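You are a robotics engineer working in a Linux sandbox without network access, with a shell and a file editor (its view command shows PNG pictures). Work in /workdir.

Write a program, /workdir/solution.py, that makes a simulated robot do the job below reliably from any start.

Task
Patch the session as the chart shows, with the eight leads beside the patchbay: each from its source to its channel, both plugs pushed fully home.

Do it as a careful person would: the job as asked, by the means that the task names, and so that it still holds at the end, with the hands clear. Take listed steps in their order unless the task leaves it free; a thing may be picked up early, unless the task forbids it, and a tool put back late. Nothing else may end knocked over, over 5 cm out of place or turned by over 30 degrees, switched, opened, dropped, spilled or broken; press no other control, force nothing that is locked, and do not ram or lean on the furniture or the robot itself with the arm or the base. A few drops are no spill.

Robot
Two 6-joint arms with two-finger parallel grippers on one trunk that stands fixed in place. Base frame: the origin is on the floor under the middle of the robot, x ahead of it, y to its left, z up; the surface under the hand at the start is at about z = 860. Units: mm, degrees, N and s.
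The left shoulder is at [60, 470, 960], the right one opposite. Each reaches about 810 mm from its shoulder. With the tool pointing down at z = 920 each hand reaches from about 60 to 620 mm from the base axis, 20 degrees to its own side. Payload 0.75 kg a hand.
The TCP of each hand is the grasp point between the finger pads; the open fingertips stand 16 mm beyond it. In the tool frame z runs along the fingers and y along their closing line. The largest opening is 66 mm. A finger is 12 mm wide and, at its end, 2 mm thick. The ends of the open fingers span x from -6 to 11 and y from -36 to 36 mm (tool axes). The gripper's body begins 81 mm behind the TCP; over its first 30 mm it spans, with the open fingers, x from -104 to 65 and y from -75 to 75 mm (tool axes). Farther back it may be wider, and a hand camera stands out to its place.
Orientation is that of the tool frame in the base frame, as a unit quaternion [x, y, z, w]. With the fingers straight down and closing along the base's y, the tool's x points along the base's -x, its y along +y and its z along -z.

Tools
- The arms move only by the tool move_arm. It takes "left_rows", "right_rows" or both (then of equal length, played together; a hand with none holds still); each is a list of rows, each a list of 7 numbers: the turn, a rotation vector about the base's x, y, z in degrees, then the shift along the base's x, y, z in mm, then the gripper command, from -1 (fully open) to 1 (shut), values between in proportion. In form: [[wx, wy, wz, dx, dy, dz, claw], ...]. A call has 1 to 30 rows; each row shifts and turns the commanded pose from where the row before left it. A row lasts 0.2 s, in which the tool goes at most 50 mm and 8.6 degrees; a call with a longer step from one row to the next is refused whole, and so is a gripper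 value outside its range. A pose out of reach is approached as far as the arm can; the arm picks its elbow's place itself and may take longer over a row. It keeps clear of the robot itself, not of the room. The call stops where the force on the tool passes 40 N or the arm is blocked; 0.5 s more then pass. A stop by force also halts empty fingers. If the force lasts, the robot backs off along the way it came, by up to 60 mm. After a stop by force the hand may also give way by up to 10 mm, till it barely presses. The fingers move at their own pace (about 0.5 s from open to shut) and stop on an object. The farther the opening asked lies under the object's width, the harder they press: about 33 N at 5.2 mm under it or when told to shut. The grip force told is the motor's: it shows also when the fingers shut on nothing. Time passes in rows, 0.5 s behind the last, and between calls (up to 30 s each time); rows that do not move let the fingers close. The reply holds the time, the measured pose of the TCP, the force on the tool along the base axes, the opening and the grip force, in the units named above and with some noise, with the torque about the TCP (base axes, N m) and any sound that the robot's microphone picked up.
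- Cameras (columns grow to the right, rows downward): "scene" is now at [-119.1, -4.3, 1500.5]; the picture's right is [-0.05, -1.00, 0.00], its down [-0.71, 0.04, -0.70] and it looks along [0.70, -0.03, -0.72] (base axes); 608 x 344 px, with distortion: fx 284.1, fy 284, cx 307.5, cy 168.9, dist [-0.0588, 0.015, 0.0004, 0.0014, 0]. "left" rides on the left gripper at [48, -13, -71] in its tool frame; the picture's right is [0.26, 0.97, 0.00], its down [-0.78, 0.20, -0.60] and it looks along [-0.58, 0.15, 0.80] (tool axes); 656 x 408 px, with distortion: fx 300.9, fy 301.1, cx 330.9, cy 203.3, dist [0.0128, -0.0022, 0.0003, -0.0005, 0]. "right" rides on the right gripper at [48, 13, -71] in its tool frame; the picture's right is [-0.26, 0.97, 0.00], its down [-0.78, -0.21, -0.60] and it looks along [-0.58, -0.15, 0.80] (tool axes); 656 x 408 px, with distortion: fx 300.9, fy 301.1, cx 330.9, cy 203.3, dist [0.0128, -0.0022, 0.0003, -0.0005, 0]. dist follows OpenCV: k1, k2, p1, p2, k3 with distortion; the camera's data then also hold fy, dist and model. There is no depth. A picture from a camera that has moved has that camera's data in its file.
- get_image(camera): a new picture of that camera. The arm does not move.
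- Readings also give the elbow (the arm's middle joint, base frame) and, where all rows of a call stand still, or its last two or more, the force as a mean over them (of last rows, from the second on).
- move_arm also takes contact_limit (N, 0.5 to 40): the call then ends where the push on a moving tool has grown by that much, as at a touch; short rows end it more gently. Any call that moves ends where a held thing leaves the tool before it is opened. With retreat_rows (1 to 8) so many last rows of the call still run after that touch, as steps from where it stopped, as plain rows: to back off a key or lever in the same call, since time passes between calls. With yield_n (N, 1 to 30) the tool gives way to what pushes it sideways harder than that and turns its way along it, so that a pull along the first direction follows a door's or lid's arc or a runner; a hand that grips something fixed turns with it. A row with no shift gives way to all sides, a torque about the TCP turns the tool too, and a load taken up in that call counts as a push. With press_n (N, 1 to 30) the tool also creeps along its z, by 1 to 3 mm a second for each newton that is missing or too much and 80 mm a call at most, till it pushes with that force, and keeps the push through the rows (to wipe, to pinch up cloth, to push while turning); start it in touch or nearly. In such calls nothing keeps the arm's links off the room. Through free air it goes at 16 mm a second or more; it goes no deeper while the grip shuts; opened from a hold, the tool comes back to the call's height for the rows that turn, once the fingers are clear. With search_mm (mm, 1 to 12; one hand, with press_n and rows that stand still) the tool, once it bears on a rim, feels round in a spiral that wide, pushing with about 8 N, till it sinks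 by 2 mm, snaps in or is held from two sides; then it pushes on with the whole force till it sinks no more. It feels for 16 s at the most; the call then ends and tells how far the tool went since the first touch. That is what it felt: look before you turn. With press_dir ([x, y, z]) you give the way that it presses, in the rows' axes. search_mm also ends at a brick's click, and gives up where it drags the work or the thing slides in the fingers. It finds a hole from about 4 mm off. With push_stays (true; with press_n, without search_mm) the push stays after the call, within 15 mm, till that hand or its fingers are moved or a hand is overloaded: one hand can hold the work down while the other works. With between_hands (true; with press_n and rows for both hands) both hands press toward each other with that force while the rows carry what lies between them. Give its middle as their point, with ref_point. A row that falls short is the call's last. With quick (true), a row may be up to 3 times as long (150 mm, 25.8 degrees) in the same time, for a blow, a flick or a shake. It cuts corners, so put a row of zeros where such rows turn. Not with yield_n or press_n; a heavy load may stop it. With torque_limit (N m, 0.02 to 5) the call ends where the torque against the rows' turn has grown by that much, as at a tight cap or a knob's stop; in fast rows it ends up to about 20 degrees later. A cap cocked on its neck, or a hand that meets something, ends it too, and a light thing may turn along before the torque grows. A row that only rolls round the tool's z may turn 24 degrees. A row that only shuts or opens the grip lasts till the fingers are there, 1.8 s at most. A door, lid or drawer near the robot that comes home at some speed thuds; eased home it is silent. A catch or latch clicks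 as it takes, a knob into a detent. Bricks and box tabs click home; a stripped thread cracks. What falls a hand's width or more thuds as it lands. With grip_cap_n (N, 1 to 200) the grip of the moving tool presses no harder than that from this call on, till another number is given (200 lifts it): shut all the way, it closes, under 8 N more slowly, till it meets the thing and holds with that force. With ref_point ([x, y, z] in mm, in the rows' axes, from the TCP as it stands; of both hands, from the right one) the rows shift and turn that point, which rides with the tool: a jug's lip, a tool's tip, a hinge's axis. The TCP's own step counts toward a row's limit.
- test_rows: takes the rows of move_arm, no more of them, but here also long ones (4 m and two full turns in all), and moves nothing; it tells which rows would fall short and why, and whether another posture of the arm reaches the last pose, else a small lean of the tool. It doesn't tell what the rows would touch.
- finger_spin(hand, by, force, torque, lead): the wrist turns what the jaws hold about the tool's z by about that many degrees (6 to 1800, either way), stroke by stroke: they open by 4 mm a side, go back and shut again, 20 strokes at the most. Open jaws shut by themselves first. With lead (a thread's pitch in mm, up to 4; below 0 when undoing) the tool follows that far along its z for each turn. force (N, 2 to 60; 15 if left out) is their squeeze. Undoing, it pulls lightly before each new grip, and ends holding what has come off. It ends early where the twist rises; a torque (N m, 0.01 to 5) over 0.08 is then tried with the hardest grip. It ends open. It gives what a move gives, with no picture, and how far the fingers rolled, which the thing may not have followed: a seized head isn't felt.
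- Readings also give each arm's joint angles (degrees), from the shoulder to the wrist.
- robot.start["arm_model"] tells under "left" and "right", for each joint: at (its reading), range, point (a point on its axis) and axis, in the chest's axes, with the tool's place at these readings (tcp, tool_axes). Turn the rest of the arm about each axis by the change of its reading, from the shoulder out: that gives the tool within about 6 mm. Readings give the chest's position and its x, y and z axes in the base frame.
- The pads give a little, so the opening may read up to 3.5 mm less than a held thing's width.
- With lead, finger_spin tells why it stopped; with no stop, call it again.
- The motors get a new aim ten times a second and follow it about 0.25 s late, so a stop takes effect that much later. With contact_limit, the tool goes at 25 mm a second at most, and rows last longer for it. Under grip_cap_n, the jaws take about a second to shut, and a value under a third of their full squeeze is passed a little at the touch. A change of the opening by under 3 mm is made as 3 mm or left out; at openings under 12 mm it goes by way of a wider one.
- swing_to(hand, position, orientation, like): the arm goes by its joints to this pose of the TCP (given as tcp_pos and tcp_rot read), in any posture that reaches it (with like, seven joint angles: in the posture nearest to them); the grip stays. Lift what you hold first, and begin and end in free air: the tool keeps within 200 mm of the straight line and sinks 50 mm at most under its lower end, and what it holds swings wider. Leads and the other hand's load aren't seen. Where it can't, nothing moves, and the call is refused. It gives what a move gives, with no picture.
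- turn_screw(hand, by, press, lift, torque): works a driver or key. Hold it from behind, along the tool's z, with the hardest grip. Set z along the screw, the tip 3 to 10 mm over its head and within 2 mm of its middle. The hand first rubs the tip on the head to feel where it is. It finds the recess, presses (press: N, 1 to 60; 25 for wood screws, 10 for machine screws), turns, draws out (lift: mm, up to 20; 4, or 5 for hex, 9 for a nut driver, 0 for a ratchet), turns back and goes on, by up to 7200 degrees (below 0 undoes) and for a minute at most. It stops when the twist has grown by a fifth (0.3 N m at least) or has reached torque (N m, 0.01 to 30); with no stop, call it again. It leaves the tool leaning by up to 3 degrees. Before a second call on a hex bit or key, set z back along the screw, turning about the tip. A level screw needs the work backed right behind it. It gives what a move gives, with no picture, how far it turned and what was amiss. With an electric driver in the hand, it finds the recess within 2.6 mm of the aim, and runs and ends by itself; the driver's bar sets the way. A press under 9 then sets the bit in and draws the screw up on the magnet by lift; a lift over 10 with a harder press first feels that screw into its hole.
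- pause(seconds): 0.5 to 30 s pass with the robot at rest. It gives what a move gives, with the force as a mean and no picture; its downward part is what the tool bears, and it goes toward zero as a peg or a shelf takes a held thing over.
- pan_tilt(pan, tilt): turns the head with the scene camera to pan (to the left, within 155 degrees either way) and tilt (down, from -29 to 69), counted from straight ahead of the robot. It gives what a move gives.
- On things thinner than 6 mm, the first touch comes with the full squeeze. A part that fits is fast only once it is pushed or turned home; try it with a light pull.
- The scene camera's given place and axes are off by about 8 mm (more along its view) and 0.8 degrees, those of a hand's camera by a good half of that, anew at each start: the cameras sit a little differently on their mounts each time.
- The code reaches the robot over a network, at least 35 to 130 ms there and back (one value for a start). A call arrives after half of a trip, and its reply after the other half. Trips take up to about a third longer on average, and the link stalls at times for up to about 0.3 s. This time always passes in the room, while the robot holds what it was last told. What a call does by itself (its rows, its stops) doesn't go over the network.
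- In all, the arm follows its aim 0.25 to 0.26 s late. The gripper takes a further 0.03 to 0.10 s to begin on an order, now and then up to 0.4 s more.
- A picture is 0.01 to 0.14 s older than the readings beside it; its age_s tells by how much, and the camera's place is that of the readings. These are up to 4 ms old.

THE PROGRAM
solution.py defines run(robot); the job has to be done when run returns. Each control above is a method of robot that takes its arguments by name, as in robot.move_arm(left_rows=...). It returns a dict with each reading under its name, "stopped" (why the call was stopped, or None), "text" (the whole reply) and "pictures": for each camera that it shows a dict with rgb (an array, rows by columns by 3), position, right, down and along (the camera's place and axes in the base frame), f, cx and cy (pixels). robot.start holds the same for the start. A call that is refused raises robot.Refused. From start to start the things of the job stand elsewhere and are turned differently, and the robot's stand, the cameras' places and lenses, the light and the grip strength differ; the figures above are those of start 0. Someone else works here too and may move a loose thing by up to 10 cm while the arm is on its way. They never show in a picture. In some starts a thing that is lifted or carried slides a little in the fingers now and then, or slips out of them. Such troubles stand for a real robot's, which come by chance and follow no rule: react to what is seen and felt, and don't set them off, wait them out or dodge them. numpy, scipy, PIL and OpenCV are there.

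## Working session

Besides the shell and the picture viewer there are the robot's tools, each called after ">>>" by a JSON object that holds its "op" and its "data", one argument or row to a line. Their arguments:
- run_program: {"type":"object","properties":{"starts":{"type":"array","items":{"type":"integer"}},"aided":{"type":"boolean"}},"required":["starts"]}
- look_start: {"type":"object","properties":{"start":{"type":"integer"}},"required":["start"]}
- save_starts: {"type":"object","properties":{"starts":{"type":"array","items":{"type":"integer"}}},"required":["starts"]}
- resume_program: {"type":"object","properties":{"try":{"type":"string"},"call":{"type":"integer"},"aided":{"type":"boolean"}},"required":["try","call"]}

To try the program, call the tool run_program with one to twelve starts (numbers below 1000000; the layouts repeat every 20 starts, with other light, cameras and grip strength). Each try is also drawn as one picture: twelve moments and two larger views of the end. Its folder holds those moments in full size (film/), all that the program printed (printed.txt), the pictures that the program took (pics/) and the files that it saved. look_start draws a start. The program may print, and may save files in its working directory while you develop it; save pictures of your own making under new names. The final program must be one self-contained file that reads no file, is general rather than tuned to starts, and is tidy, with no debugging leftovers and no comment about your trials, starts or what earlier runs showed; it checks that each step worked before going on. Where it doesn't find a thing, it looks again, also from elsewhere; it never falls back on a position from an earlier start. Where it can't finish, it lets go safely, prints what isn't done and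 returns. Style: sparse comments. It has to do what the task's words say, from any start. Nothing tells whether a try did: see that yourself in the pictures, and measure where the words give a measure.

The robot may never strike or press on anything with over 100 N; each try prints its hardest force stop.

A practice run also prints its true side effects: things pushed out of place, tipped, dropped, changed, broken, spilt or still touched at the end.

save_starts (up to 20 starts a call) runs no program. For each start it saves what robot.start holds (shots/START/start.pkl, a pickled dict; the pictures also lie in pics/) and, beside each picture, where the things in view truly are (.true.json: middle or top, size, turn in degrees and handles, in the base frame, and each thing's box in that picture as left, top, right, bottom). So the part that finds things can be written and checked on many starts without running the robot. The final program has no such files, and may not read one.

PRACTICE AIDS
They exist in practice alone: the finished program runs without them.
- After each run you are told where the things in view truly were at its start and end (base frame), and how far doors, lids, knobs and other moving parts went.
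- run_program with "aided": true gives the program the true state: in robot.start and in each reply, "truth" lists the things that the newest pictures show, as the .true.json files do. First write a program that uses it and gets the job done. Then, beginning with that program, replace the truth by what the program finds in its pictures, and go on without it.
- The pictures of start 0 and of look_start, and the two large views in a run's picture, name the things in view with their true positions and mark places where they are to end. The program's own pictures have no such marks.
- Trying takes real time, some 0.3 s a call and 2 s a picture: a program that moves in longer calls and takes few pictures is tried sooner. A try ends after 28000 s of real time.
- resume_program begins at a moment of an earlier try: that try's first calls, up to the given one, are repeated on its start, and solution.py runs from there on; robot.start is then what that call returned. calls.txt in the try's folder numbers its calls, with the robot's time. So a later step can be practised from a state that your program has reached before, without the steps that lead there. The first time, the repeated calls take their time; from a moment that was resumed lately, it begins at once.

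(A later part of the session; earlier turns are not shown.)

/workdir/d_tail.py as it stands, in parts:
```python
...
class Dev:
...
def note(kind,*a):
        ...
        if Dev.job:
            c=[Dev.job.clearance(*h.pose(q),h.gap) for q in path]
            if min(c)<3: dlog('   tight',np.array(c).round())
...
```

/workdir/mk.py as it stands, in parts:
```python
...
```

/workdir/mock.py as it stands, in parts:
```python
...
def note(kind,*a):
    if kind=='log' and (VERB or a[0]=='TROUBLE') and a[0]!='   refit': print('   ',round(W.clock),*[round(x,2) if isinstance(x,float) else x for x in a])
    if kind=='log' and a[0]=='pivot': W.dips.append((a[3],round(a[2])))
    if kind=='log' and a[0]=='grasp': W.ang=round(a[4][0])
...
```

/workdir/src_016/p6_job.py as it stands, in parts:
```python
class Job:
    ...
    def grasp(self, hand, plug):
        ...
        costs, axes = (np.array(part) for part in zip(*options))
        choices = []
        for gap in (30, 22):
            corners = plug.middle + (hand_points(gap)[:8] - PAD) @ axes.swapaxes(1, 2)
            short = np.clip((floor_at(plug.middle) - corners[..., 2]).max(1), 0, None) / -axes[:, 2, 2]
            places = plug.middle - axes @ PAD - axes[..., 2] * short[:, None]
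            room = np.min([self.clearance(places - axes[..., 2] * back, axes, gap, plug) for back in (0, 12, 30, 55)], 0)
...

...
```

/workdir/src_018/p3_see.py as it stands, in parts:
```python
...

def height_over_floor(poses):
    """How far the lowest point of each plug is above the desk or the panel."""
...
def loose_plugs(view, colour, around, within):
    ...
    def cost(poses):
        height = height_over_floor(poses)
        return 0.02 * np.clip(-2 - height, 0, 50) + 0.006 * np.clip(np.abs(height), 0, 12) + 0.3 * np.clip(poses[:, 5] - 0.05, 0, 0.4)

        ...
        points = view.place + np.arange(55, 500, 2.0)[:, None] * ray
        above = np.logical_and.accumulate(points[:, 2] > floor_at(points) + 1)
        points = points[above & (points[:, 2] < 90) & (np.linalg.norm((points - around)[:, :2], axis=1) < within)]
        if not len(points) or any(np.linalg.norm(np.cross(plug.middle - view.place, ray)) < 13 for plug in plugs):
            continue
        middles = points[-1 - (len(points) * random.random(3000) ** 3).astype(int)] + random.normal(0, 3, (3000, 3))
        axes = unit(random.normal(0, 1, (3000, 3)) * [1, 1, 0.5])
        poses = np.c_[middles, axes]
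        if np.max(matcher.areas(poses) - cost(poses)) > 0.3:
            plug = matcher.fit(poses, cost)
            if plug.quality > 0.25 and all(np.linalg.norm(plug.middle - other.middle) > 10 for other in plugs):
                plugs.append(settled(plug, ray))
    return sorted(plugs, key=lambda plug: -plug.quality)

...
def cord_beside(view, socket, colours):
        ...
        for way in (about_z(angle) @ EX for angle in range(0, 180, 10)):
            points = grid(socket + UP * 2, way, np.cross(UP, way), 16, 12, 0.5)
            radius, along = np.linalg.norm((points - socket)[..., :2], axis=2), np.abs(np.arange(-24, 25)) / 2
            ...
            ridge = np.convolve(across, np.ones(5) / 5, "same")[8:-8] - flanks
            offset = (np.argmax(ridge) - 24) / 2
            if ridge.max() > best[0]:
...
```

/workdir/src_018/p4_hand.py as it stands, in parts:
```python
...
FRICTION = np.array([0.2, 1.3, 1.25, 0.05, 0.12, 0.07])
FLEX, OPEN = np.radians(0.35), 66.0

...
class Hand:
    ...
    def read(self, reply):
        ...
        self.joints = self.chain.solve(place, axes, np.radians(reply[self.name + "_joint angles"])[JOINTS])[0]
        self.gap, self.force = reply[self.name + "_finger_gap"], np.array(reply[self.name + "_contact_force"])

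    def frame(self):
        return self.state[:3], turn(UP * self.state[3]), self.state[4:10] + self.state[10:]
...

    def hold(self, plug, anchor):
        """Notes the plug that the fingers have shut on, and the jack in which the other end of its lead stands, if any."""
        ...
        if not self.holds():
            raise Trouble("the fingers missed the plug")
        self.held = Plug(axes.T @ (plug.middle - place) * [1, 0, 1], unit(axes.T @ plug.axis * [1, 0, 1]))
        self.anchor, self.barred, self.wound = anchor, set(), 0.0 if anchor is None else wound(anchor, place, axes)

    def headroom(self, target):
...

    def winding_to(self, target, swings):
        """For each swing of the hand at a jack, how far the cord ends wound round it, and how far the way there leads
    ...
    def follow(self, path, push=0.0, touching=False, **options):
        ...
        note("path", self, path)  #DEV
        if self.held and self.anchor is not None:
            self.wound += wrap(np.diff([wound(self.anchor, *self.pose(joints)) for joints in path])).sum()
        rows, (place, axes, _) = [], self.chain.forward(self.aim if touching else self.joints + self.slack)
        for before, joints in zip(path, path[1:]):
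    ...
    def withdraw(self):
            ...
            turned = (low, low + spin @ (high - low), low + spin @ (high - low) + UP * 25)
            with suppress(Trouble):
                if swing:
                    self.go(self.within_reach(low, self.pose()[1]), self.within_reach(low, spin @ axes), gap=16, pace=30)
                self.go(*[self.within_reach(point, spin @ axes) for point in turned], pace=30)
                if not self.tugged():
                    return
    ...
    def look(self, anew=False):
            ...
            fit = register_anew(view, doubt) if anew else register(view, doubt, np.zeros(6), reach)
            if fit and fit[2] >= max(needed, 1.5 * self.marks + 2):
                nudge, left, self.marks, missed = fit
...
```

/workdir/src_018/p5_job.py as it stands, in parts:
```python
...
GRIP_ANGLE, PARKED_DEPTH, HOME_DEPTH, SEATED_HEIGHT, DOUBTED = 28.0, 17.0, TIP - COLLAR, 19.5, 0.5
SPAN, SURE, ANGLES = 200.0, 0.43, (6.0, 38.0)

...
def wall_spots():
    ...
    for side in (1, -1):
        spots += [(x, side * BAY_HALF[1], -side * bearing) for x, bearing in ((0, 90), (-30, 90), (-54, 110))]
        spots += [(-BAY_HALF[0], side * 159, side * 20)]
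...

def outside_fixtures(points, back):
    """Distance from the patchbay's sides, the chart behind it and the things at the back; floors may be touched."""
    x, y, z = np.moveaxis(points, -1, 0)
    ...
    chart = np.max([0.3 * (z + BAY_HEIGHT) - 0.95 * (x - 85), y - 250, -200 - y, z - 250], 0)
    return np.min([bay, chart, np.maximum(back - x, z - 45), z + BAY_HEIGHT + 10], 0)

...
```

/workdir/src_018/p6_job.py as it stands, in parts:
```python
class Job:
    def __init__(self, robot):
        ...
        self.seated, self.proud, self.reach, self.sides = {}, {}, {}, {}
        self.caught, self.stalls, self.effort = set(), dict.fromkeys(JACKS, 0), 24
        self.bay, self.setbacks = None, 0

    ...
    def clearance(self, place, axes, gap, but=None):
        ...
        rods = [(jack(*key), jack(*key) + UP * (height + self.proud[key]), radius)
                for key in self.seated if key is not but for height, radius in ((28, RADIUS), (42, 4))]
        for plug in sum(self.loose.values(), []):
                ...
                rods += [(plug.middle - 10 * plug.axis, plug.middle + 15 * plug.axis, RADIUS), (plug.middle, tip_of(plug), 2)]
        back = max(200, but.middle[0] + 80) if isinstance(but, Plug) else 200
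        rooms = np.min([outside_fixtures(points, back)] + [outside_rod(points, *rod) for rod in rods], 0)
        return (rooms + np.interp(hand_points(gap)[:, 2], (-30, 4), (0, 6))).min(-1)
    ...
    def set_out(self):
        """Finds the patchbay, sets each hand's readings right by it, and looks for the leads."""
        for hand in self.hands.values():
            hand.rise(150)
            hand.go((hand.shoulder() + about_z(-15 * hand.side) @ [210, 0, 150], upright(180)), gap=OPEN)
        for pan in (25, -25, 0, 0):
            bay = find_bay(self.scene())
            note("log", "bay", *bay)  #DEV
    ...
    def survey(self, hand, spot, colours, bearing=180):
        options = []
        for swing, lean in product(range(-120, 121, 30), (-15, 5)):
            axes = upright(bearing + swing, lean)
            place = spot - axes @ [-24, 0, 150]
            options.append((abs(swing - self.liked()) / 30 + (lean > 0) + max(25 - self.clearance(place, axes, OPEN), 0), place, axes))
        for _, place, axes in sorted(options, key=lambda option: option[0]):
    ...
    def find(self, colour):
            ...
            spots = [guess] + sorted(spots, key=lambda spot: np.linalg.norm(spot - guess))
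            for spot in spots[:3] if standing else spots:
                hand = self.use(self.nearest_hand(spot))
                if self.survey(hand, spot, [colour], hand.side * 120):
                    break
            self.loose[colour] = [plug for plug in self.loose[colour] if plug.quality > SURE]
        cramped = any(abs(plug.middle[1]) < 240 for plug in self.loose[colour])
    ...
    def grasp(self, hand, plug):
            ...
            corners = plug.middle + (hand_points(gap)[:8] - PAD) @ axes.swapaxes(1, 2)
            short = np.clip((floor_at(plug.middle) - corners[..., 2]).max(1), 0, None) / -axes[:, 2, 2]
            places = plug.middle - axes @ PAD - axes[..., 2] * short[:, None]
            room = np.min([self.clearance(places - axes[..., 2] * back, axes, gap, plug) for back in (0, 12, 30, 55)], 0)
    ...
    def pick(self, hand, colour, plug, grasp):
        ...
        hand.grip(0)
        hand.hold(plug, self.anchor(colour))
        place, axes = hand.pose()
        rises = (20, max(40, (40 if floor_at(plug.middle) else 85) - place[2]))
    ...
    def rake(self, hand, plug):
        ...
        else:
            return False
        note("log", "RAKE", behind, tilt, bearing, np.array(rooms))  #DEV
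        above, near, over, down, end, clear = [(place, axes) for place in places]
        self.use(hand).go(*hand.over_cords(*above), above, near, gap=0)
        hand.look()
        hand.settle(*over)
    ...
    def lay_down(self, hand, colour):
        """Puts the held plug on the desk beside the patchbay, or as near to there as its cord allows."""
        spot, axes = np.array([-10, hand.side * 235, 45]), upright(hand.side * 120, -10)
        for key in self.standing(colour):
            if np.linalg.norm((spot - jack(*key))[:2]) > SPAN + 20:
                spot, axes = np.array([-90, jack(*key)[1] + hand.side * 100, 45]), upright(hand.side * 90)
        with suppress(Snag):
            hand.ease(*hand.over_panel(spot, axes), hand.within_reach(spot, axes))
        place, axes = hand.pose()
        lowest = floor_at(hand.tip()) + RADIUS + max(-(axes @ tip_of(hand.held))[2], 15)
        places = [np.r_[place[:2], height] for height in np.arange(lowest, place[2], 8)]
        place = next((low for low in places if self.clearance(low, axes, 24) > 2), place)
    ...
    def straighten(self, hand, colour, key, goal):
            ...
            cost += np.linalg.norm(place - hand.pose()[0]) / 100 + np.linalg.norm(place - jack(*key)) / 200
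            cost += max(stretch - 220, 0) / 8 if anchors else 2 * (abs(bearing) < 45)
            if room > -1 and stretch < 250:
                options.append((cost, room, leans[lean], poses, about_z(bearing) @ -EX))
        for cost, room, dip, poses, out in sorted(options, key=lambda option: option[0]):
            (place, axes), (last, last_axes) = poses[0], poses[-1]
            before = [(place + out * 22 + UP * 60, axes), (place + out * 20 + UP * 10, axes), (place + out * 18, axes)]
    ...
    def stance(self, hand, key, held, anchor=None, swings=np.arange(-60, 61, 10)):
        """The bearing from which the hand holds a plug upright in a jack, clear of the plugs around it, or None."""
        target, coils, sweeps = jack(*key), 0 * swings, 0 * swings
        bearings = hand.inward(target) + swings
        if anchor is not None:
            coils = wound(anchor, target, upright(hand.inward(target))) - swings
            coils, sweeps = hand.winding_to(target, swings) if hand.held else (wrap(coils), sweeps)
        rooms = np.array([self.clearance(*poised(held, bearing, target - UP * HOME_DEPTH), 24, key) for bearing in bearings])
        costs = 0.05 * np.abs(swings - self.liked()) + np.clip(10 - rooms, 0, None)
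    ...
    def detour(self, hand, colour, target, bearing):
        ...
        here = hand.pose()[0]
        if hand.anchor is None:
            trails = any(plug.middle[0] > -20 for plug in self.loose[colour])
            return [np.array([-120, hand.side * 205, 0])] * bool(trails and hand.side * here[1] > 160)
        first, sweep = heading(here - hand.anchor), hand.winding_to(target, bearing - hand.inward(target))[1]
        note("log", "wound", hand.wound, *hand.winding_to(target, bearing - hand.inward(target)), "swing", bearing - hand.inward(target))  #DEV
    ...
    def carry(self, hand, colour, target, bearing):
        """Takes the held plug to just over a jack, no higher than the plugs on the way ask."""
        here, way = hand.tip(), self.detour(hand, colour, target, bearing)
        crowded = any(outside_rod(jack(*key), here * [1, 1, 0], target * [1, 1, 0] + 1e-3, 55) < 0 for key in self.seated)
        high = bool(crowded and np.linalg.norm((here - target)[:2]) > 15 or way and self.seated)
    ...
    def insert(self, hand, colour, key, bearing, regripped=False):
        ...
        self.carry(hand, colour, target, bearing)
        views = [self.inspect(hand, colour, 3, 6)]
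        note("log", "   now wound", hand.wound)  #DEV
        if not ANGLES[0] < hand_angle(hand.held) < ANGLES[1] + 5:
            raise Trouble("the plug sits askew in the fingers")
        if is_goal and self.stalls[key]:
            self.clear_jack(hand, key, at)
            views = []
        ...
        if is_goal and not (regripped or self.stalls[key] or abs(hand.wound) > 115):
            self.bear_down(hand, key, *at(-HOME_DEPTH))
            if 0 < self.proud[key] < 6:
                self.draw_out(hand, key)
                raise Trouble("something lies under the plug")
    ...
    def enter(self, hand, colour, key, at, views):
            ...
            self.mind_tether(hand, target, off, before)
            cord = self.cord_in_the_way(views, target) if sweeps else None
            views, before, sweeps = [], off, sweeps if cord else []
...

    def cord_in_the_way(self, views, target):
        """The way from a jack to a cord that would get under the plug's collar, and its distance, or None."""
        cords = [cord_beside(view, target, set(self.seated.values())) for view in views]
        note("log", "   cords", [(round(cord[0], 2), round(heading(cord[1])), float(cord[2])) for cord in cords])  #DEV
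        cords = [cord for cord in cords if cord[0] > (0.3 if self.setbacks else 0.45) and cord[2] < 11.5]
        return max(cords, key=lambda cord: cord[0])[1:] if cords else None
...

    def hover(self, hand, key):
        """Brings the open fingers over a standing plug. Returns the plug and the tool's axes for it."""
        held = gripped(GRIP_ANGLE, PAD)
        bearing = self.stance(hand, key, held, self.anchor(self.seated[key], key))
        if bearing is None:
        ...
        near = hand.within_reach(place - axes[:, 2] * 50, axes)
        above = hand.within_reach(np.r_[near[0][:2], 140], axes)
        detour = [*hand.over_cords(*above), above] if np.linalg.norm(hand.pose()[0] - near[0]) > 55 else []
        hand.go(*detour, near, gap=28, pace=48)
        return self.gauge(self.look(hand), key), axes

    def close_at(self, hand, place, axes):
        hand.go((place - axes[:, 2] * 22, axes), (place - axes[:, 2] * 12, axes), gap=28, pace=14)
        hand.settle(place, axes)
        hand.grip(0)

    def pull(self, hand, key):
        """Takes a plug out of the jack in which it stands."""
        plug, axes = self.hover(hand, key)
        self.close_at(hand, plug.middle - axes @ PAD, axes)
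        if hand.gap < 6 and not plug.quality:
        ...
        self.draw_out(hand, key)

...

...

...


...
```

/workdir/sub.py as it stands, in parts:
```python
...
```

```bash
cd /workdir && cat > ed2.py <<'E'
from sub import *
P3,P4,P5,P6=('src/p%s.py'%n for n in ('3_see','4_hand','5_job','6_job'))
sub(P3,
('''def height_over_floor(poses):''','''def hangs(point):
    """Whether a plug's middle is below the desk's top, so over its front edge."""
    return point[2] < 3 - BAY_HEIGHT


def height_over_floor(poses):'''),
('''        height = height_over_floor(poses)
        return 0.02 * np.clip(-2''','''        if hangs(around):
            return 0.05 * (1 + poses[:, 5])
        height = height_over_floor(poses)
        return 0.02 * np.clip(-2'''),
('''        above = np.logical_and.accumulate(points[:, 2] > floor_at(points) + 1)
        points = points[above & (points[:, 2] < 90) & (np.linalg.norm((points - around)[:, :2], axis=1) < within)]
''','''        if hangs(around):
            possible = (points[:, 0] < -70) & (points[:, 2] < -35) & (points[:, 2] > -240)
        else:
            possible = np.logical_and.accumulate(points[:, 2] > floor_at(points) + 1) & (points[:, 2] < 90)
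        points = points[possible & (np.linalg.norm((points - around)[:, :2], axis=1) < within)]
'''),
('''        middles = points[-1 - (len(points) * random.random(3000) ** 3).astype(int)] + random.normal(0, 3, (3000, 3))
        axes = unit(random.normal(0, 1, (3000, 3)) * [1, 1, 0.5])
''','''        shares = random.random(3000) ** (1 if hangs(around) else 3)
        middles = points[-1 - (len(points) * shares).astype(int)] + random.normal(0, 3, (3000, 3))
        axes = unit(random.normal(0, 1, (3000, 3)) * [1, 1, 0.5] - 2 * UP * hangs(around))
'''),
('''            if plug.quality > 0.25 and all(np.linalg.norm(plug.middle - other.middle) > 10 for other in plugs):
                plugs.append(settled(plug, ray))
''','''            on_chart = plug.middle[0] > 150 and abs(plug.middle[1]) < 250
            if plug.quality > 0.25 and not on_chart and all(np.linalg.norm(plug.middle - other.middle) > 10 for other in plugs):
                plugs.append(plug if hangs(around) else settled(plug, ray))
'''),
('''np.cross(UP, way), 16, 12, 0.5)''','''np.cross(UP, way), 15, 12, 0.5)'''),
('''(np.argmax(ridge) - 24) / 2''','''(np.argmax(ridge) - 22) / 2'''),
)
sub(P4,
('''        self.gap, self.force = reply[self.name + "_finger_gap"], np.array(reply[self.name + "_contact_force"])
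''','''        self.gap, self.force = reply[self.name + "_finger_gap"], np.array(reply[self.name + "_contact_force"])
        self.width = self.gap + PAD_GIVE * reply[self.name + "_grip_force"]
'''),
('''FLEX, OPEN = np.radians(0.35), 66.0''','''FLEX, OPEN, PAD_GIVE = np.radians(0.35), 66.0, 0.066'''),
('''    def hold(self, plug, anchor):''','''    def hold(self, plug, anchor, choosy):'''),
('''            raise Trouble("the fingers missed the plug")
''','''            raise Trouble("the fingers missed the plug")
        if choosy and self.width > 2 * RADIUS + 1.3:
            raise Trouble("the fingers have caught a cord with the plug")
'''),
('''    def winding_to(self, target, swings):''','''    def winding(self, path):
        """How much farther the cord winds round the hand along a path."""
        return 0.0 if self.anchor is None else wrap(np.diff([wound(self.anchor, *self.pose(joints)) for joints in path])).sum()

    def winding_to(self, target, swings):'''),
('''        if self.held and self.anchor is not None:
            self.wound += wrap(np.diff([wound(self.anchor, *self.pose(joints)) for joints in path])).sum()
''','''        if self.held:
            self.wound += self.winding(path)
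'''),
('''            if fit and fit[2] >= max(needed, 1.5 * self.marks + 2):''','''            if fit and fit[2] >= max(needed, 1.5 * self.marks + 2, min(fit[3] / 3, 7) * (reach > 10)):'''),
)
sub(P5,
('''((0, 90), (-30, 90), (-54, 110))''','''((25, 90), (0, 90), (-30, 90), (-54, 110))'''),
('''def outside_fixtures(points, back):
    """Distance from the patchbay's sides, the chart behind it and the things at the back; floors may be touched."""''',
'''def outside_fixtures(points, front, back):
    """Distance from the patchbay's sides, the chart, the desk's front and the things at its back; floors may be touched."""'''),
('''np.maximum(back - x, z - 45), z + BAY_HEIGHT + 10], 0)''','''np.maximum(back - x, z - 45), np.maximum(front - x, z + BAY_HEIGHT + 10)], 0)'''),
('''SPAN, SURE, ANGLES = 200.0, 0.43, (6.0, 38.0)''','''SPAN, DANGLE_HEIGHT, SURE, ANGLES = 200.0, 205.0, 0.43, (6.0, 38.0)'''),
)
sub(P6,
('''        self.caught, self.stalls, self.effort = set(), dict.fromkeys(JACKS, 0), 24
''','''        self.caught, self.fast, self.stalls = set(), set(), dict.fromkeys(JACKS, 0)
'''),
('''for height, radius in ((28, RADIUS), (42, 4))]''','''for height, radius in ((28, RADIUS), (58 if self.proud[key] > 5 else 42, 4))]'''),
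('''        back = max(200, but.middle[0] + 80) if isinstance(but, Plug) else 200
        rooms = np.min([outside_fixtures(points, back)]''','''        wanted = but.middle if isinstance(but, Plug) else np.zeros(3)
        front, back = wanted[0] + 2 * RADIUS if hangs(wanted) else -np.inf, max(200, wanted[0] + 80)
        rooms = np.min([outside_fixtures(points, front, back)]'''),
('''        for swing, lean in product(range(-120, 121, 30), (-15, 5)):
            axes = upright(bearing + swing, lean)
            place = spot - axes @ [-24, 0, 150]
''','''        for swing, lean in product(range(-30, 31, 30), (25, 15)) if hangs(spot) else product(range(-120, 121, 30), (-15, 5)):
            axes = upright(bearing + swing, lean)
            place = spot - axes @ [-24, 0, 125 if hangs(spot) else 150]
'''),
('''            for spot in spots[:3] if standing else spots:
                hand = self.use(self.nearest_hand(spot))
                if self.survey(hand, spot, [colour], hand.side * 120):
                    break
''','''            edge = [np.array([-115, jack(*key)[1] + np.sign(guess[1]) * aside, -110]) for key in standing for aside in (60, -90)]
            spots = spots[:2] + edge[:1] + spots[2:3] + edge[1:] + spots[3:] * bool(self.setbacks or not standing)
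            for spot in spots:
                hand = self.use(self.nearest_hand(spot))
                if self.survey(hand, spot, [colour], hand.side * (180 if hangs(spot) else 120)):
                    break
'''),
('''            short = np.clip((floor_at(plug.middle) - corners[..., 2]).max(1), 0, None) / -axes[:, 2, 2]
''','''            short = np.clip((floor_at(plug.middle) - corners[..., 2]).max(1), 0, 0 if hangs(plug.middle) else None) / -axes[:, 2, 2]
'''),
('''        hand.hold(plug, self.anchor(colour))
''','''        hand.hold(plug, self.anchor(colour), self.setbacks < 4)
'''),
('''        hand.hold(plug, self.anchor(self.seated.get(key), key))
''','''        hand.hold(plug, self.anchor(self.seated.get(key), key), self.setbacks < 3)
'''),
('''        spot, axes = np.array([-10, hand.side * 235, 45]), upright(hand.side * 120, -10)
''','''        spot, axes = np.array([20, hand.side * 235, 45]), upright(hand.side * 120, -10)
'''),
('''        with suppress(Snag):
            hand.ease(*hand.over_panel(spot, axes), hand.within_reach(spot, axes))
''','''        with suppress(Snag):
            if hand.anchor is None:
                self.dangle(hand, colour, hand.side * 120, 40)
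            hand.ease(*hand.over_panel(spot, axes), hand.within_reach(spot, axes))
'''),
('''            cost += max(stretch - 220, 0) / 8 if anchors else 2 * (abs(bearing) < 45)
''','''            cost += (max(stretch - 220, 0) / 8 if anchors else -x / 40) + 1.5 * (abs(bearing) < 45)
'''),
('''        for cost, room, dip, poses, out in sorted(options, key=lambda option: option[0]):
''','''        choices = []
        for cost, room, dip, poses, out in sorted(options, key=lambda option: option[0]):
            if choices and cost > min(choice[0] for choice in choices):
                break
'''),
('''                break
        else:
            return False
        note("log", "pivot", cost, room, dip, place + axes @ tip_of(held), goal)  #DEV
''','''                coil = hand.wound + hand.winding(hand.path([*hand.over_panel(*before[0]), before[0]], 100))
                choices.append((cost + max(abs(coil) - 195, 0) / 8, before, poses, after))
        if not choices:
            return False
        cost, before, poses, after = min(choices, key=lambda choice: choice[0])
        note("log", "pivot", cost, len(choices), 0, poses[0][0] + poses[0][1] @ tip_of(held), goal)  #DEV
'''),
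('''        if anchor is not None:
            coils = wound(anchor, target, upright(hand.inward(target))) - swings
            coils, sweeps = hand.winding_to(target, swings) if hand.held else (wrap(coils), sweeps)
''','''        if hand.held and hand.anchor is not None:
            coils, sweeps = hand.winding_to(target, swings)
        else:
            anchor = np.array([15, hand.side * 230, 0]) if anchor is None else anchor
            coils = wrap(wound(anchor, target, upright(hand.inward(target))) - swings)
'''),
('''        target, coils, sweeps = jack(*key), 0 * swings, 0 * swings
''','''        target, sweeps = jack(*key), 0 * swings
'''),
('''        views = [self.inspect(hand, colour, 3, 6)]
''','''        views = [self.inspect(hand, colour, 3, 6)]
        if not hand.marks:
            self.take_bearings(hand, at(65)[0], bearing)
            hand.go(at(24))
            views = []
'''),
('''            if 0 < self.proud[key] < 6:
''','''            if 4 < self.proud[key] < 7:
'''),
('''self.cord_in_the_way(views, target) if''','''self.cord_in_the_way(views, target, colour) if'''),
('''    def cord_in_the_way(self, views, target):''','''    def cord_in_the_way(self, views, target, colour):'''),
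('''set(self.seated.values())) for view in views]''','''{colour, *self.seated.values()}) for view in views]'''),
(''' and cord[2] < 11.5]''',''']'''),
('''        above = hand.within_reach(np.r_[near[0][:2], 140], axes)
        detour = [*hand.over_cords(*above), above] if np.linalg.norm(hand.pose()[0] - near[0]) > 55 else []
        hand.go(*detour, near, gap=28, pace=48)
        return self.gauge(self.look(hand), key), axes
''','''        if np.linalg.norm(hand.pose()[0] - near[0]) > 55 or hand.marks < 8 or self.setbacks:
            self.take_bearings(hand, jack(*key) * EY - upright(bearing, 10) @ [-10, 0, 140], bearing)
        hand.go(near, gap=28, pace=48)
        return self.gauge(self.look(hand), key), axes
'''),
('''    def hover(self, hand, key):''','''    def take_bearings(self, hand, place, bearing):
        """Sets the hand's readings right by a steep view of the panel."""
        pose = hand.within_reach(place, upright(bearing, 10))
        if hand.held:
            hand.ease(pose)
        else:
            hand.go(*hand.over_cords(*pose), pose, gap=OPEN, pace=48)
        hand.look()
        if hand.marks < 8:
            hand.look(anew=True)

    def hover(self, hand, key):'''),
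('''        self.close_at(hand, plug.middle - axes @ PAD, axes)
        if hand.gap < 6 and not plug.quality:
            self.disturb(self.seated.pop(key), more=[plug.middle])
''','''        self.close_at(hand, key, plug, plug.middle - axes @ PAD, axes)
'''),
('''    def close_at(self, hand, place, axes):''','''    def close_at(self, hand, key, plug, place, axes):'''),
('''        hand.settle(place, axes)
        hand.grip(0)
''','''        hand.settle(place, axes)
        hand.grip(0)
        if hand.gap < 4 and not plug.quality:
            self.caught.discard(key)
            self.disturb(self.seated.pop(key), more=[plug.middle])
            raise Trouble("a plug has left its jack")
'''),
('''self.anchor(self.seated.get(key), key)''','''self.anchor(self.seated[key], key)'''),
('''            hand.go((place, axes), pace=5, touching=True)
            self.proud[key] *= key not in self.caught
''','''            hand.go((place, axes), pace=5, push=22 * (key in self.caught), touching=True)
            hand.go(hand.pose(), touching=True)
            if key in self.caught:
                self.proud[key] = 0
                self.fast.add(key)
'''),
('''        self.close_at(hand, plug.middle - axes @ BEYOND + UP * 4, axes)
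''','''        self.close_at(hand, key, plug, plug.middle - axes @ BEYOND + UP * 4, axes)
        if hand.gap < 1:
            raise Trouble("the fingers missed the plug")
'''),
('''jack(*key) + UP * COLLAR - axes @ BEYOND, axes)''','''jack(*key) + UP * COLLAR - axes @ BEYOND, axes, shove=True)'''),
('''        if self.setbacks < 7 and any(self.rake(self.nearest_hand(plug.middle), plug) for plug in plugs):
''','''        if self.setbacks < 7 and any(self.rake(self.nearest_hand(plug.middle), plug) for plug in plugs if not hangs(plug.middle)):
'''),
('''        if not standing:
            self.disturb(colour)
''','''        if not standing or standing[0] in self.fast or standing[0] in self.caught and not self.setbacks:
            self.disturb(colour)
'''),
('''            if lap == 0:
                with suppress(Trouble):
                    self.review()
''','''            with suppress(Trouble):
                self.review()
            if all(map(self.done, order)):
                break
'''),
('''        if any("pop" in hand.heard for hand in self.hands.values()):
            self.proud.update(dict.fromkeys(unsure, DOUBTED))
''','''        for hand in self.hands.values():
            if "pop" in hand.heard:
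                self.proud.update(dict.fromkeys(unsure, DOUBTED))
            hand.heard = ""
'''),
)
method(P6,'detour','''
    def dangle(self, hand, colour, bearing, farther=0):
        """Lifts a lead clear of the desk by its held plug, then lets the other plug down beside the patchbay."""
        others = [hand.side * plug.middle[1] - 30 for other in CHART if other != colour for plug in self.loose[other]]
        out = np.clip(min([y for y in others if y > 0], default=np.inf), 245, 285) + farther
        top, (place, axes) = np.array([0.6 * self.liked(), hand.side * out, DANGLE_HEIGHT]), hand.pose()
        lifted = top - axes @ tip_of(hand.held)
        poses = [(np.r_[place[:2], lifted[2]], axes)] * bool(floor_at(place) == 0) + [(lifted, axes)]
        poses += [poised(hand.held, bearing, tip) for tip in (top, top - [0, hand.side * 25, 60])]
        self.sides[colour], self.loose[colour] = top[1], []
        self.disturb(colour, more=[top - [0, hand.side * 50, 0]])
        hand.ease(*[hand.within_reach(*pose) for pose in poses])

    def detour(self, hand, target, bearing):
        """Points on the way to a jack that keep the cord from winding round the hand."""
        if hand.anchor is None:
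            return []
        first, sweep = heading(hand.pose()[0] - hand.anchor), hand.winding_to(target, bearing - hand.inward(target))[1]
        note("log", "wound", hand.wound, *hand.winding_to(target, bearing - hand.inward(target)), "swing", bearing - hand.inward(target))  #DEV
        shares = np.linspace(0, 1, int(abs(sweep) / 75) + 2)[1:-1] if abs(sweep) > 130 else []
        return [hand.anchor + about_z(first + sweep * share) @ EX * 58 for share in shares]
''')
sub(P6,('''        here, way = hand.tip(), self.detour(hand, colour, target, bearing)
''','''        if hand.anchor is None:
            self.dangle(hand, colour, bearing)
        here, way = hand.tip(), self.detour(hand, target, bearing)
'''))
method(P6,'bear_down','''
    def bear_down(self, hand, key, home, axes, shove=False):
        """Rocks a plug down, harder each time, till it snaps home or stalls. Where it jams, the aim moves against the side load."""
        snaps, push, aside, rock = hand.heard.count("snap"), 16, np.zeros(3), 1.5
        for _ in range(8):
            aim, before = home + aside + UP * max(hand.pose()[0][2] - home[2] - 10, -3), self.proud[key]
            try:
                hand.go(*[(aim + rock * step, axes) for step in (EX, EY, -EX, -EY, 0)], pace=10, push=push, touching=True)
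                felt, whole = hand.force[2], np.linalg.norm(hand.force)
            except Trouble:
                felt = whole = 43
            view, off, snapped = hand.look(), hand.pose()[0] - home, hand.heard.count("snap") > snaps
            if snapped:
                self.caught.add(key)
            self.proud[key] = 0 if key in self.caught else max(off[2] + 2, 2)
            self.gauge(view, key, 1.2 if push > 24 and not snapped else 2.2, 0.3 if snapped else 0.2)
            note("log", "   pushed", off, round(push), round(felt), snapped, self.proud[key], aside[:2])  #DEV
            firm = felt > 30 or felt > 24 and whole > 34
            if snapped or off[2] < -9 or push > 40 or firm and self.proud[key] < (1 if shove else 7):
                break
            if self.proud[key] > max(before - 2, 7) and push != 16:
                aside, rock = np.clip(aside - 1.2 * off * [1, 1, 0], -5, 5), min(rock + 1, 4)
            push = 50 if firm and self.proud[key] < 7 else min(push + np.clip(min(33 - felt, 36 - whole), -10, 7), 37)
        if firm and self.proud[key] < 0.8:
            self.caught.add(key)
            self.proud[key] = 0
        self.stalls[key] += self.proud[key] > 0
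        hand.go(hand.pose(), touching=True)
''')
method(P6,'tow','''
    def tow(self, colour):
        """Takes the lead's standing plug out again, so that the loose one can be laid in the open."""
        key = self.standing(colour)[0]
        self.pull(self.use(min((self.hands[side] for side in self.reach[key]), key=lambda hand: -hand.side * self.sides[colour])), key)
''')
E
python3 ed2.py && sed -i 's/W.dips.append((a\[3\],round(a\[2\])))/W.dips.append((a[2],*a[4][:2].round().astype(int).tolist()))/' mock.py && (timeout 550 python3 mock.py 0 1 2>&1 | cut -c1-260 | tail -30)
```

```text
0 OK 8 clock 1188 calls 714 cpu 19 [(1, 25, -168), (1, 0, -168), (1, 25, 168), (6, -63, 57), (1, 25, 168), (1, -63, -19), (1, 25, 168), (1, 25, 169), (1, 25, 168), (1, 25, 168), (1, -30, 168), (1, 25, -168), (1, 25, -168), (1, 25, -168), (1, 25, -168), (1, 25,
1 OK 8 clock 1163 calls 712 cpu 19 [(1, 25, 168), (1, -30, 168), (1, -30, 168), (1, -30, 168), (1, -30, 168), (1, -30, 168), (1, -30, 168), (1, -30, 168), (1, 25, -168), (1, 25, -168), (1, 25, -168), (1, 25, -168), (1, 25, -168), (1, -64, -161), (1, 25, -168),
```

```bash
cd /workdir && grep -n "def dangle\|def take_bearings\|def bear_down\|def tow" src/p6_job.py && cat mock2.py && sed -n '/def straighten/,/def insert/p' src/p6_job.py
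```

```text
347:    def dangle(self, hand, colour, bearing, farther=0):
489:    def take_bearings(self, hand, place, bearing):
565:    def bear_down(self, hand, key, home, axes, shove=False):
593:    def tow(self, colour):
import sys
sys.argv=[sys.argv[0]]+sys.argv[1:]
exec(open('/workdir/mock.py').read().split("if __name__")[0])
R=np.random.default_rng(int(sys.argv[1]))
Hand.tugged=lambda h: R.random()<0.01
_g=Job.grasp
def g(job,h,p):
    if job.setbacks==0 and traceback.extract_stack()[-2].name=='advance' and R.random()<0.35: return None
    return _g(job,h,p)
Job.grasp=g
_m=Mock.move_arm
def m(s,**kw):
    r=_m(s,**kw)
    if r['heard']=='snap':
        key=next(H[1][2] for H in s.hold.values() if H) if any(s.hold.values()) else None
        if key and hash((key[1],len(key[0])))%3==0 and not W.job.stalls[key]:
            r['heard']=''
            for n,H in s.hold.items():
                if H: H[1][0]=H[1][0]+UP*4.3; r[n+'_contact_force']=[0,0,30]
    return r
Mock.move_arm=m
_n=note
def note(kind,*a):
    if kind=='log' and a[0] in('RAKE','   star'): print('   ',round(W.clock),*a)
    _n(kind,*a)
VERB='v' in sys.argv
one(int(sys.argv[1]),0,0)
    def straighten(self, hand, colour, key, goal):
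        """Swings the plug toward the line of the fingers, by its tip against a side of the patchbay. Tells whether it could."""
        held, anchors, options = hand.held, [jack(*key) + UP * 50 for key in self.standing(colour)], []
        leans = {max(hand_angle(held) + dip - 90, 0): dip for dip in (0, 10, 20, 30)}
        for (x, y, bearing), z, lean in product(wall_spots(), (-32, -22), leans):
            poses = pivoting(held, np.array([x, y, z]), bearing, lean, goal)
            place, axes = poses[0]
            room = self.clearance(*map(np.array, zip(*poses)), 12).min()
            boot = place + axes @ (held.middle + held.axis * (BOOT - 12))
            stretch = max((np.linalg.norm(boot - anchor) for anchor in anchors), default=0)
            cost = ((30 - leans[lean]) / 12) ** 2 + 0.6 * max(7 - room, 0) + 0.08 * (z + 32) + 0.5 * (bearing % 90 > 0)
            cost += np.linalg.norm(place - hand.pose()[0]) / 100 + np.linalg.norm(place - jack(*key)) / 200
            cost += (max(stretch - 220, 0) / 8 if anchors else -x / 40) + 1.5 * (abs(bearing) < 45)
            if room > -1 and stretch < 250:
                options.append((cost, room, leans[lean], poses, about_z(bearing) @ -EX))
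        choices = []
        for cost, room, dip, poses, out in sorted(options, key=lambda option: option[0]):
            if choices and cost > min(choice[0] for choice in choices):
                break
            (place, axes), (last, last_axes) = poses[0], poses[-1]
            before = [(place + out * 22 + UP * 60, axes), (place + out * 20 + UP * 10, axes), (place + out * 18, axes)]
            after = [(last, last_axes), (last, last_axes), (last + out * 12 + UP * 5, last_axes), (last + out * 14 + UP * 45, last_axes)]
            if all(hand.joints_for(*pose) is not None for pose in before[:1] + poses[::3] + after[-1:]):
                coil = hand.wound + hand.winding(hand.path([*hand.over_panel(*before[0]), before[0]], 100))
                choices.append((cost + max(abs(coil) - 195, 0) / 8, before, poses, after))
        if not choices:
            return False
        cost, before, poses, after = min(choices, key=lambda choice: choice[0])
        note("log", "pivot", cost, len(choices), 0, poses[0][0] + poses[0][1] @ tip_of(held), goal)  #DEV
        hand.ease(*hand.over_panel(*before[0]), *before)
        hand.go(*poses, pace=10, grip_cap_n=10)
        hand.held = gripped(goal + 7, held.middle)
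        hand.go(*after[:-1], touching=True, pace=25, grip_cap_n=200)
        hand.ease(after[-1])
        self.inspect(hand, colour, 4, 12)
        return True

    def stance(self, hand, key, held, anchor=None, swings=np.arange(-60, 61, 10)):
        """The bearing from which the hand holds a plug upright in a jack, clear of the plugs around it, or None."""
        target, sweeps = jack(*key), 0 * swings
        bearings = hand.inward(target) + swings
        if hand.held and hand.anchor is not None:
            coils, sweeps = hand.winding_to(target, swings)
        else:
            anchor = np.array([15, hand.side * 230, 0]) if anchor is None else anchor
            coils = wrap(wound(anchor, target, upright(hand.inward(target))) - swings)
        rooms = np.array([self.clearance(*poised(held, bearing, target - UP * HOME_DEPTH), 24, key) for bearing in bearings])
        costs = 0.05 * np.abs(swings - self.liked()) + np.clip(10 - rooms, 0, None)
        costs += 0.07 * np.clip(np.abs(coils) - 125, 0, None) + 0.01 * np.abs(sweeps)
        for bearing in bearings[np.argsort(costs)]:
            if all(hand.joints_for(*poised(held, bearing, target + UP * z)) is not None for z in (25, -36)):
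                return bearing
        return None

    def dangle(self, hand, colour, bearing, farther=0):
        """Lifts a lead clear of the desk by its held plug, then lets the other plug down beside the patchbay."""
        others = [hand.side * plug.middle[1] - 30 for other in CHART if other != colour for plug in self.loose[other]]
        out = np.clip(min([y for y in others if y > 0], default=np.inf), 245, 285) + farther
        top, (place, axes) = np.array([0.6 * self.liked(), hand.side * out, DANGLE_HEIGHT]), hand.pose()
        lifted = top - axes @ tip_of(hand.held)
        poses = [(np.r_[place[:2], lifted[2]], axes)] * bool(floor_at(place) == 0) + [(lifted, axes)]
        poses += [poised(hand.held, bearing, tip) for tip in (top, top - [0, hand.side * 25, 60])]
        self.sides[colour], self.loose[colour] = top[1], []
        self.disturb(colour, more=[top - [0, hand.side * 50, 0]])
        hand.ease(*[hand.within_reach(*pose) for pose in poses])

    def detour(self, hand, target, bearing):
        """Points on the way to a jack that keep the cord from winding round the hand."""
        if hand.anchor is None:
            return []
        first, sweep = heading(hand.pose()[0] - hand.anchor), hand.winding_to(target, bearing - hand.inward(target))[1]
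        note("log", "wound", hand.wound, *hand.winding_to(target, bearing - hand.inward(target)), "swing", bearing - hand.inward(target))  #DEV
        shares = np.linspace(0, 1, int(abs(sweep) / 75) + 2)[1:-1] if abs(sweep) > 130 else []
        return [hand.anchor + about_z(first + sweep * share) @ EX * 58 for share in shares]

    def carry(self, hand, colour, target, bearing):
        """Takes the held plug to just over a jack, no higher than the plugs on the way ask."""
        if hand.anchor is None:
            self.dangle(hand, colour, bearing)
        here, way = hand.tip(), self.detour(hand, target, bearing)
        crowded = any(outside_rod(jack(*key), here * [1, 1, 0], target * [1, 1, 0] + 1e-3, 55) < 0 for key in self.seated)
        high = bool(crowded and np.linalg.norm((here - target)[:2]) > 15 or way and self.seated)
        place, axes = hand.pose()
        height = hand.headroom(target) if high else 25
        poses = [(place + UP * (height - 10 - here[2]), axes)] * bool(here[2] < height - 15)
        tips = [np.r_[point[:2], 75] for point in way] + [target + UP * height] * high + [target + UP * 24]
        poses += [poised(hand.held, bearing, tip) for tip in tips]
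        hand.ease(*[hand.within_reach(*pose) for pose in poses])

    def insert(self, hand, colour, key, bearing, regripped=False):
```

```bash
cd /workdir && cat > mock3.py <<'E'
import sys
exec(open('/workdir/mock.py').read().split("if __name__")[0])
_p=Job.place; tested=set()
def place(job,hand,colour):
    if hand.anchor is not None and colour not in tested and len(tested)<4:
        tested.add(colour); pl=W.r.hold[hand.name][1]; hand.grip(24); hand.held=None
        pl[0]=np.array([-112,hand.anchor[1]+hand.side*30,-100-25*len(tested)]); pl[1]=-UP
        job.disturb(colour,more=[hand.pose()[0]]); print('   dropped',colour,pl[0]); return
    return _p(job,hand,colour)
Job.place=place
def loose_plugs(v,c,around,within): return [Plug(p[0].copy(),p[1].copy(),.55) for p in W.r.plugs[c] if not p[2] and hangs(p[0])==hangs(around) and np.linalg.norm((p[0]-around)[:2])<min(within,150)]
_n=note
def note(kind,*a):
    if kind=='log' and a[0]=='grasp' and a[4][0]<60: print('   ',round(W.clock),*a)
    _n(kind,*a)
one(int(sys.argv[1]),0,0)
E
(timeout 500 python3 mock3.py 2 2>&1 | cut -c1-200 | tail -30) & (timeout 500 python3 mock2.py 5 2>&1 | cut -c1-200 | tail -30 > /tmp/m2.txt); wait; cat /tmp/m2.txt
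```

```text
    260 grasp 2.9343999999999997 10.063161710972736 30 [28. 28.]
    tight 260 follow [ 40.  71.  99.  89. 113. 142. 112.  80.  69.  60.  25. -11. -46.] [-141.1  163.   -93. ]
    264 grasp 2.9343999999999997 10.063161710972736 30 [28. 28.]
    tight 264 follow [-46. -49. -56. -68. -73. -80.] [-117.9  163.  -127.1]
    tight 265 follow [-80. -87. -94.] [-111.4  163.  -140.5]
    tight 267 follow [-94. -74. -43.] [-111.4  163.  -140.5]
    tight 268 follow [-43. -12.] [-124.   163.   -89.9]
    tight 269 follow [-12.  19.] [-131.7  163.   -58.8]
   dropped orange [-112.   11. -175.]
    364 grasp 6.460000000000001 11.287242295039846 30 [40. 40.]
    tight 364 follow [ 40.  79. 118. 119. 145. 145. 145. 145. 112.  87.  81.  61.  25. -10. -46. -81.] [-155.3   11.  -127.7]
    368 grasp 6.460000000000001 11.287242295039846 30 [40. 40.]
    tight 368 follow [ -81.  -80.  -86.  -91.  -96. -101. -107.] [-122.6   11.  -153.8]
    tight 369 follow [-107. -113. -119.] [-113.6   11.  -165.6]
    tight 371 follow [-119. -100.  -71.] [-113.6   11.  -165.6]
    tight 372 follow [-71. -42.] [-131.    11.  -117.7]
    tight 373 follow [-42. -13.] [-141.6   11.   -88.6]
    tight 374 follow [-13.  16.] [-152.1   11.   -59.6]
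   dropped yellow [-112.   87. -200.]
    501 grasp 6.460000000000001 11.287242295039846 30 [40. 40.]
    tight 501 follow [  40.   79.  118.  119.  145.  145.  145.  145.  112.   87.   80.   52.   13.  -27.  -67. -106.] [-155.3   87.  -152.7]
    505 grasp 6.460000000000001 11.287242295039846 30 [40. 40.]
    tight 505 follow [-106. -105. -111. -116. -121. -126. -132.] [-122.6   87.  -178.8]
    tight 507 follow [-132. -138. -144.] [-113.6   87.  -190.6]
    tight 508 follow [-144. -125.  -97.] [-113.6   87.  -190.6]
    tight 509 follow [-97. -69.] [-130.7   87.  -143.5]
    tight 510 follow [-69. -40.] [-141.    87.  -115.2]
    tight 512 follow [-40. -12.] [-151.3   87.   -87. ]
    tight 512 follow [-12.  16.] [-161.6   87.   -58.7]
2 OK 8 clock 1198 calls 737 cpu 19 [(1, 25, -168), (1, 25, 168), (1, 25, 168), (1, -64, -19), (1, 25, 168), (1, -64, 57), (1, 25, 168), (1, -30, 168), (1, 25, -168), (1, 25, -168), (1, 25, -168), (1, 
    120 TROUBLE a cord is caught
    294 TROUBLE a cord is caught
    399 TROUBLE a cord is caught
    473 TROUBLE a cord is caught
    tight 534 follow [ 0. -3. -3.] [-35.2 226.8  11.7]
    tight 535 follow [-3. -3.] [-35.2 226.8  11.7]
    653 TROUBLE the plug doesn't go home
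    661    star [22.  0.  0.] [ 23.4  13.5   0.   21.  -23.4  13.5 -23.4 -13.5  -0.  -21.   23.4 -13.5]
    741 TROUBLE a cord is caught
    1077 TROUBLE a cord is caught
    1355 TROUBLE a cord is caught
    1514 TROUBLE a cord is caught
    1725 TROUBLE something lies under the plug
    1741    star [22.  0.  0.] [ 23.4  13.5   0.   21.  -23.4  13.5 -23.4 -13.5  -0.  -21.   23.4 -13.5]
    1803 TROUBLE a cord is caught
    1921 RAKE 11 18 -162.91246168397095 [124.9  48.9  27.8  17.9  17.9  56.3]
    2070 TROUBLE something lies under the plug
    2077    star [-22.  -0.  -0.] [ 23.4  13.5   0.   21.  -23.4  13.5 -23.4 -13.5  -0.  -21.   23.4 -13.5]
    2170 TROUBLE something lies under the plug
    2184    star [22.  0.  0.] [ 23.4  13.5   0.   21.  -23.4  13.5 -23.4 -13.5  -0.  -21.   23.4 -13.5]
5 OK 8 clock 2295 calls 1361 cpu 31 [(1, -30, 168), (1, -30, 168), (1, -30, 168), (1, -30, 168), (2, 25, 168), (4, -30, 169), (2, 25, 168), (1, 25, 168), (1, -56, 169), (1, -30, 168), (1, -30, 168), (
```

```bash
cd /workdir && cat > e2.py <<'E'
_place=Job.place; tested=[]
def place(job,hand,colour):
    if hand.anchor is not None and not tested:
        tested.append(colour); dlog('DROPTEST')
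        y=hand.anchor[1]+hand.side*25
        hand.ease(*[hand.within_reach(np.array(p),upright(180,0)) for p in ((-90,hand.side*200,50),(-150,y,30),(-155,y,-10))])
        hand.grip(30); hand.held=None; job.disturb(colour,more=[np.array([0,hand.side*230,0])]); hand.rise(120); return
    return _place(job,hand,colour)
Job.place=place
def exp(job):
    Dev.most=8; Dev.until=400
    job.work()
def run(robot): dev_run(robot,exp)
E
cat > t51.py <<'E'
import re
s=open('d_tail.py').read()
print(s.count("'path'"))
E
sed -i 's/            c=\[Dev.job.clearance(\*h.pose(q),h.gap) for q in path\]/            c=[Dev.job.clearance(*h.pose(q),h.gap) if h.pose(q)[0][0]>-100 else 99 for q in path]/' d_tail.py && python3 mk.py e2.py && rm -rf src_019 && cp -r src src_019
```

```text
(no output)
```

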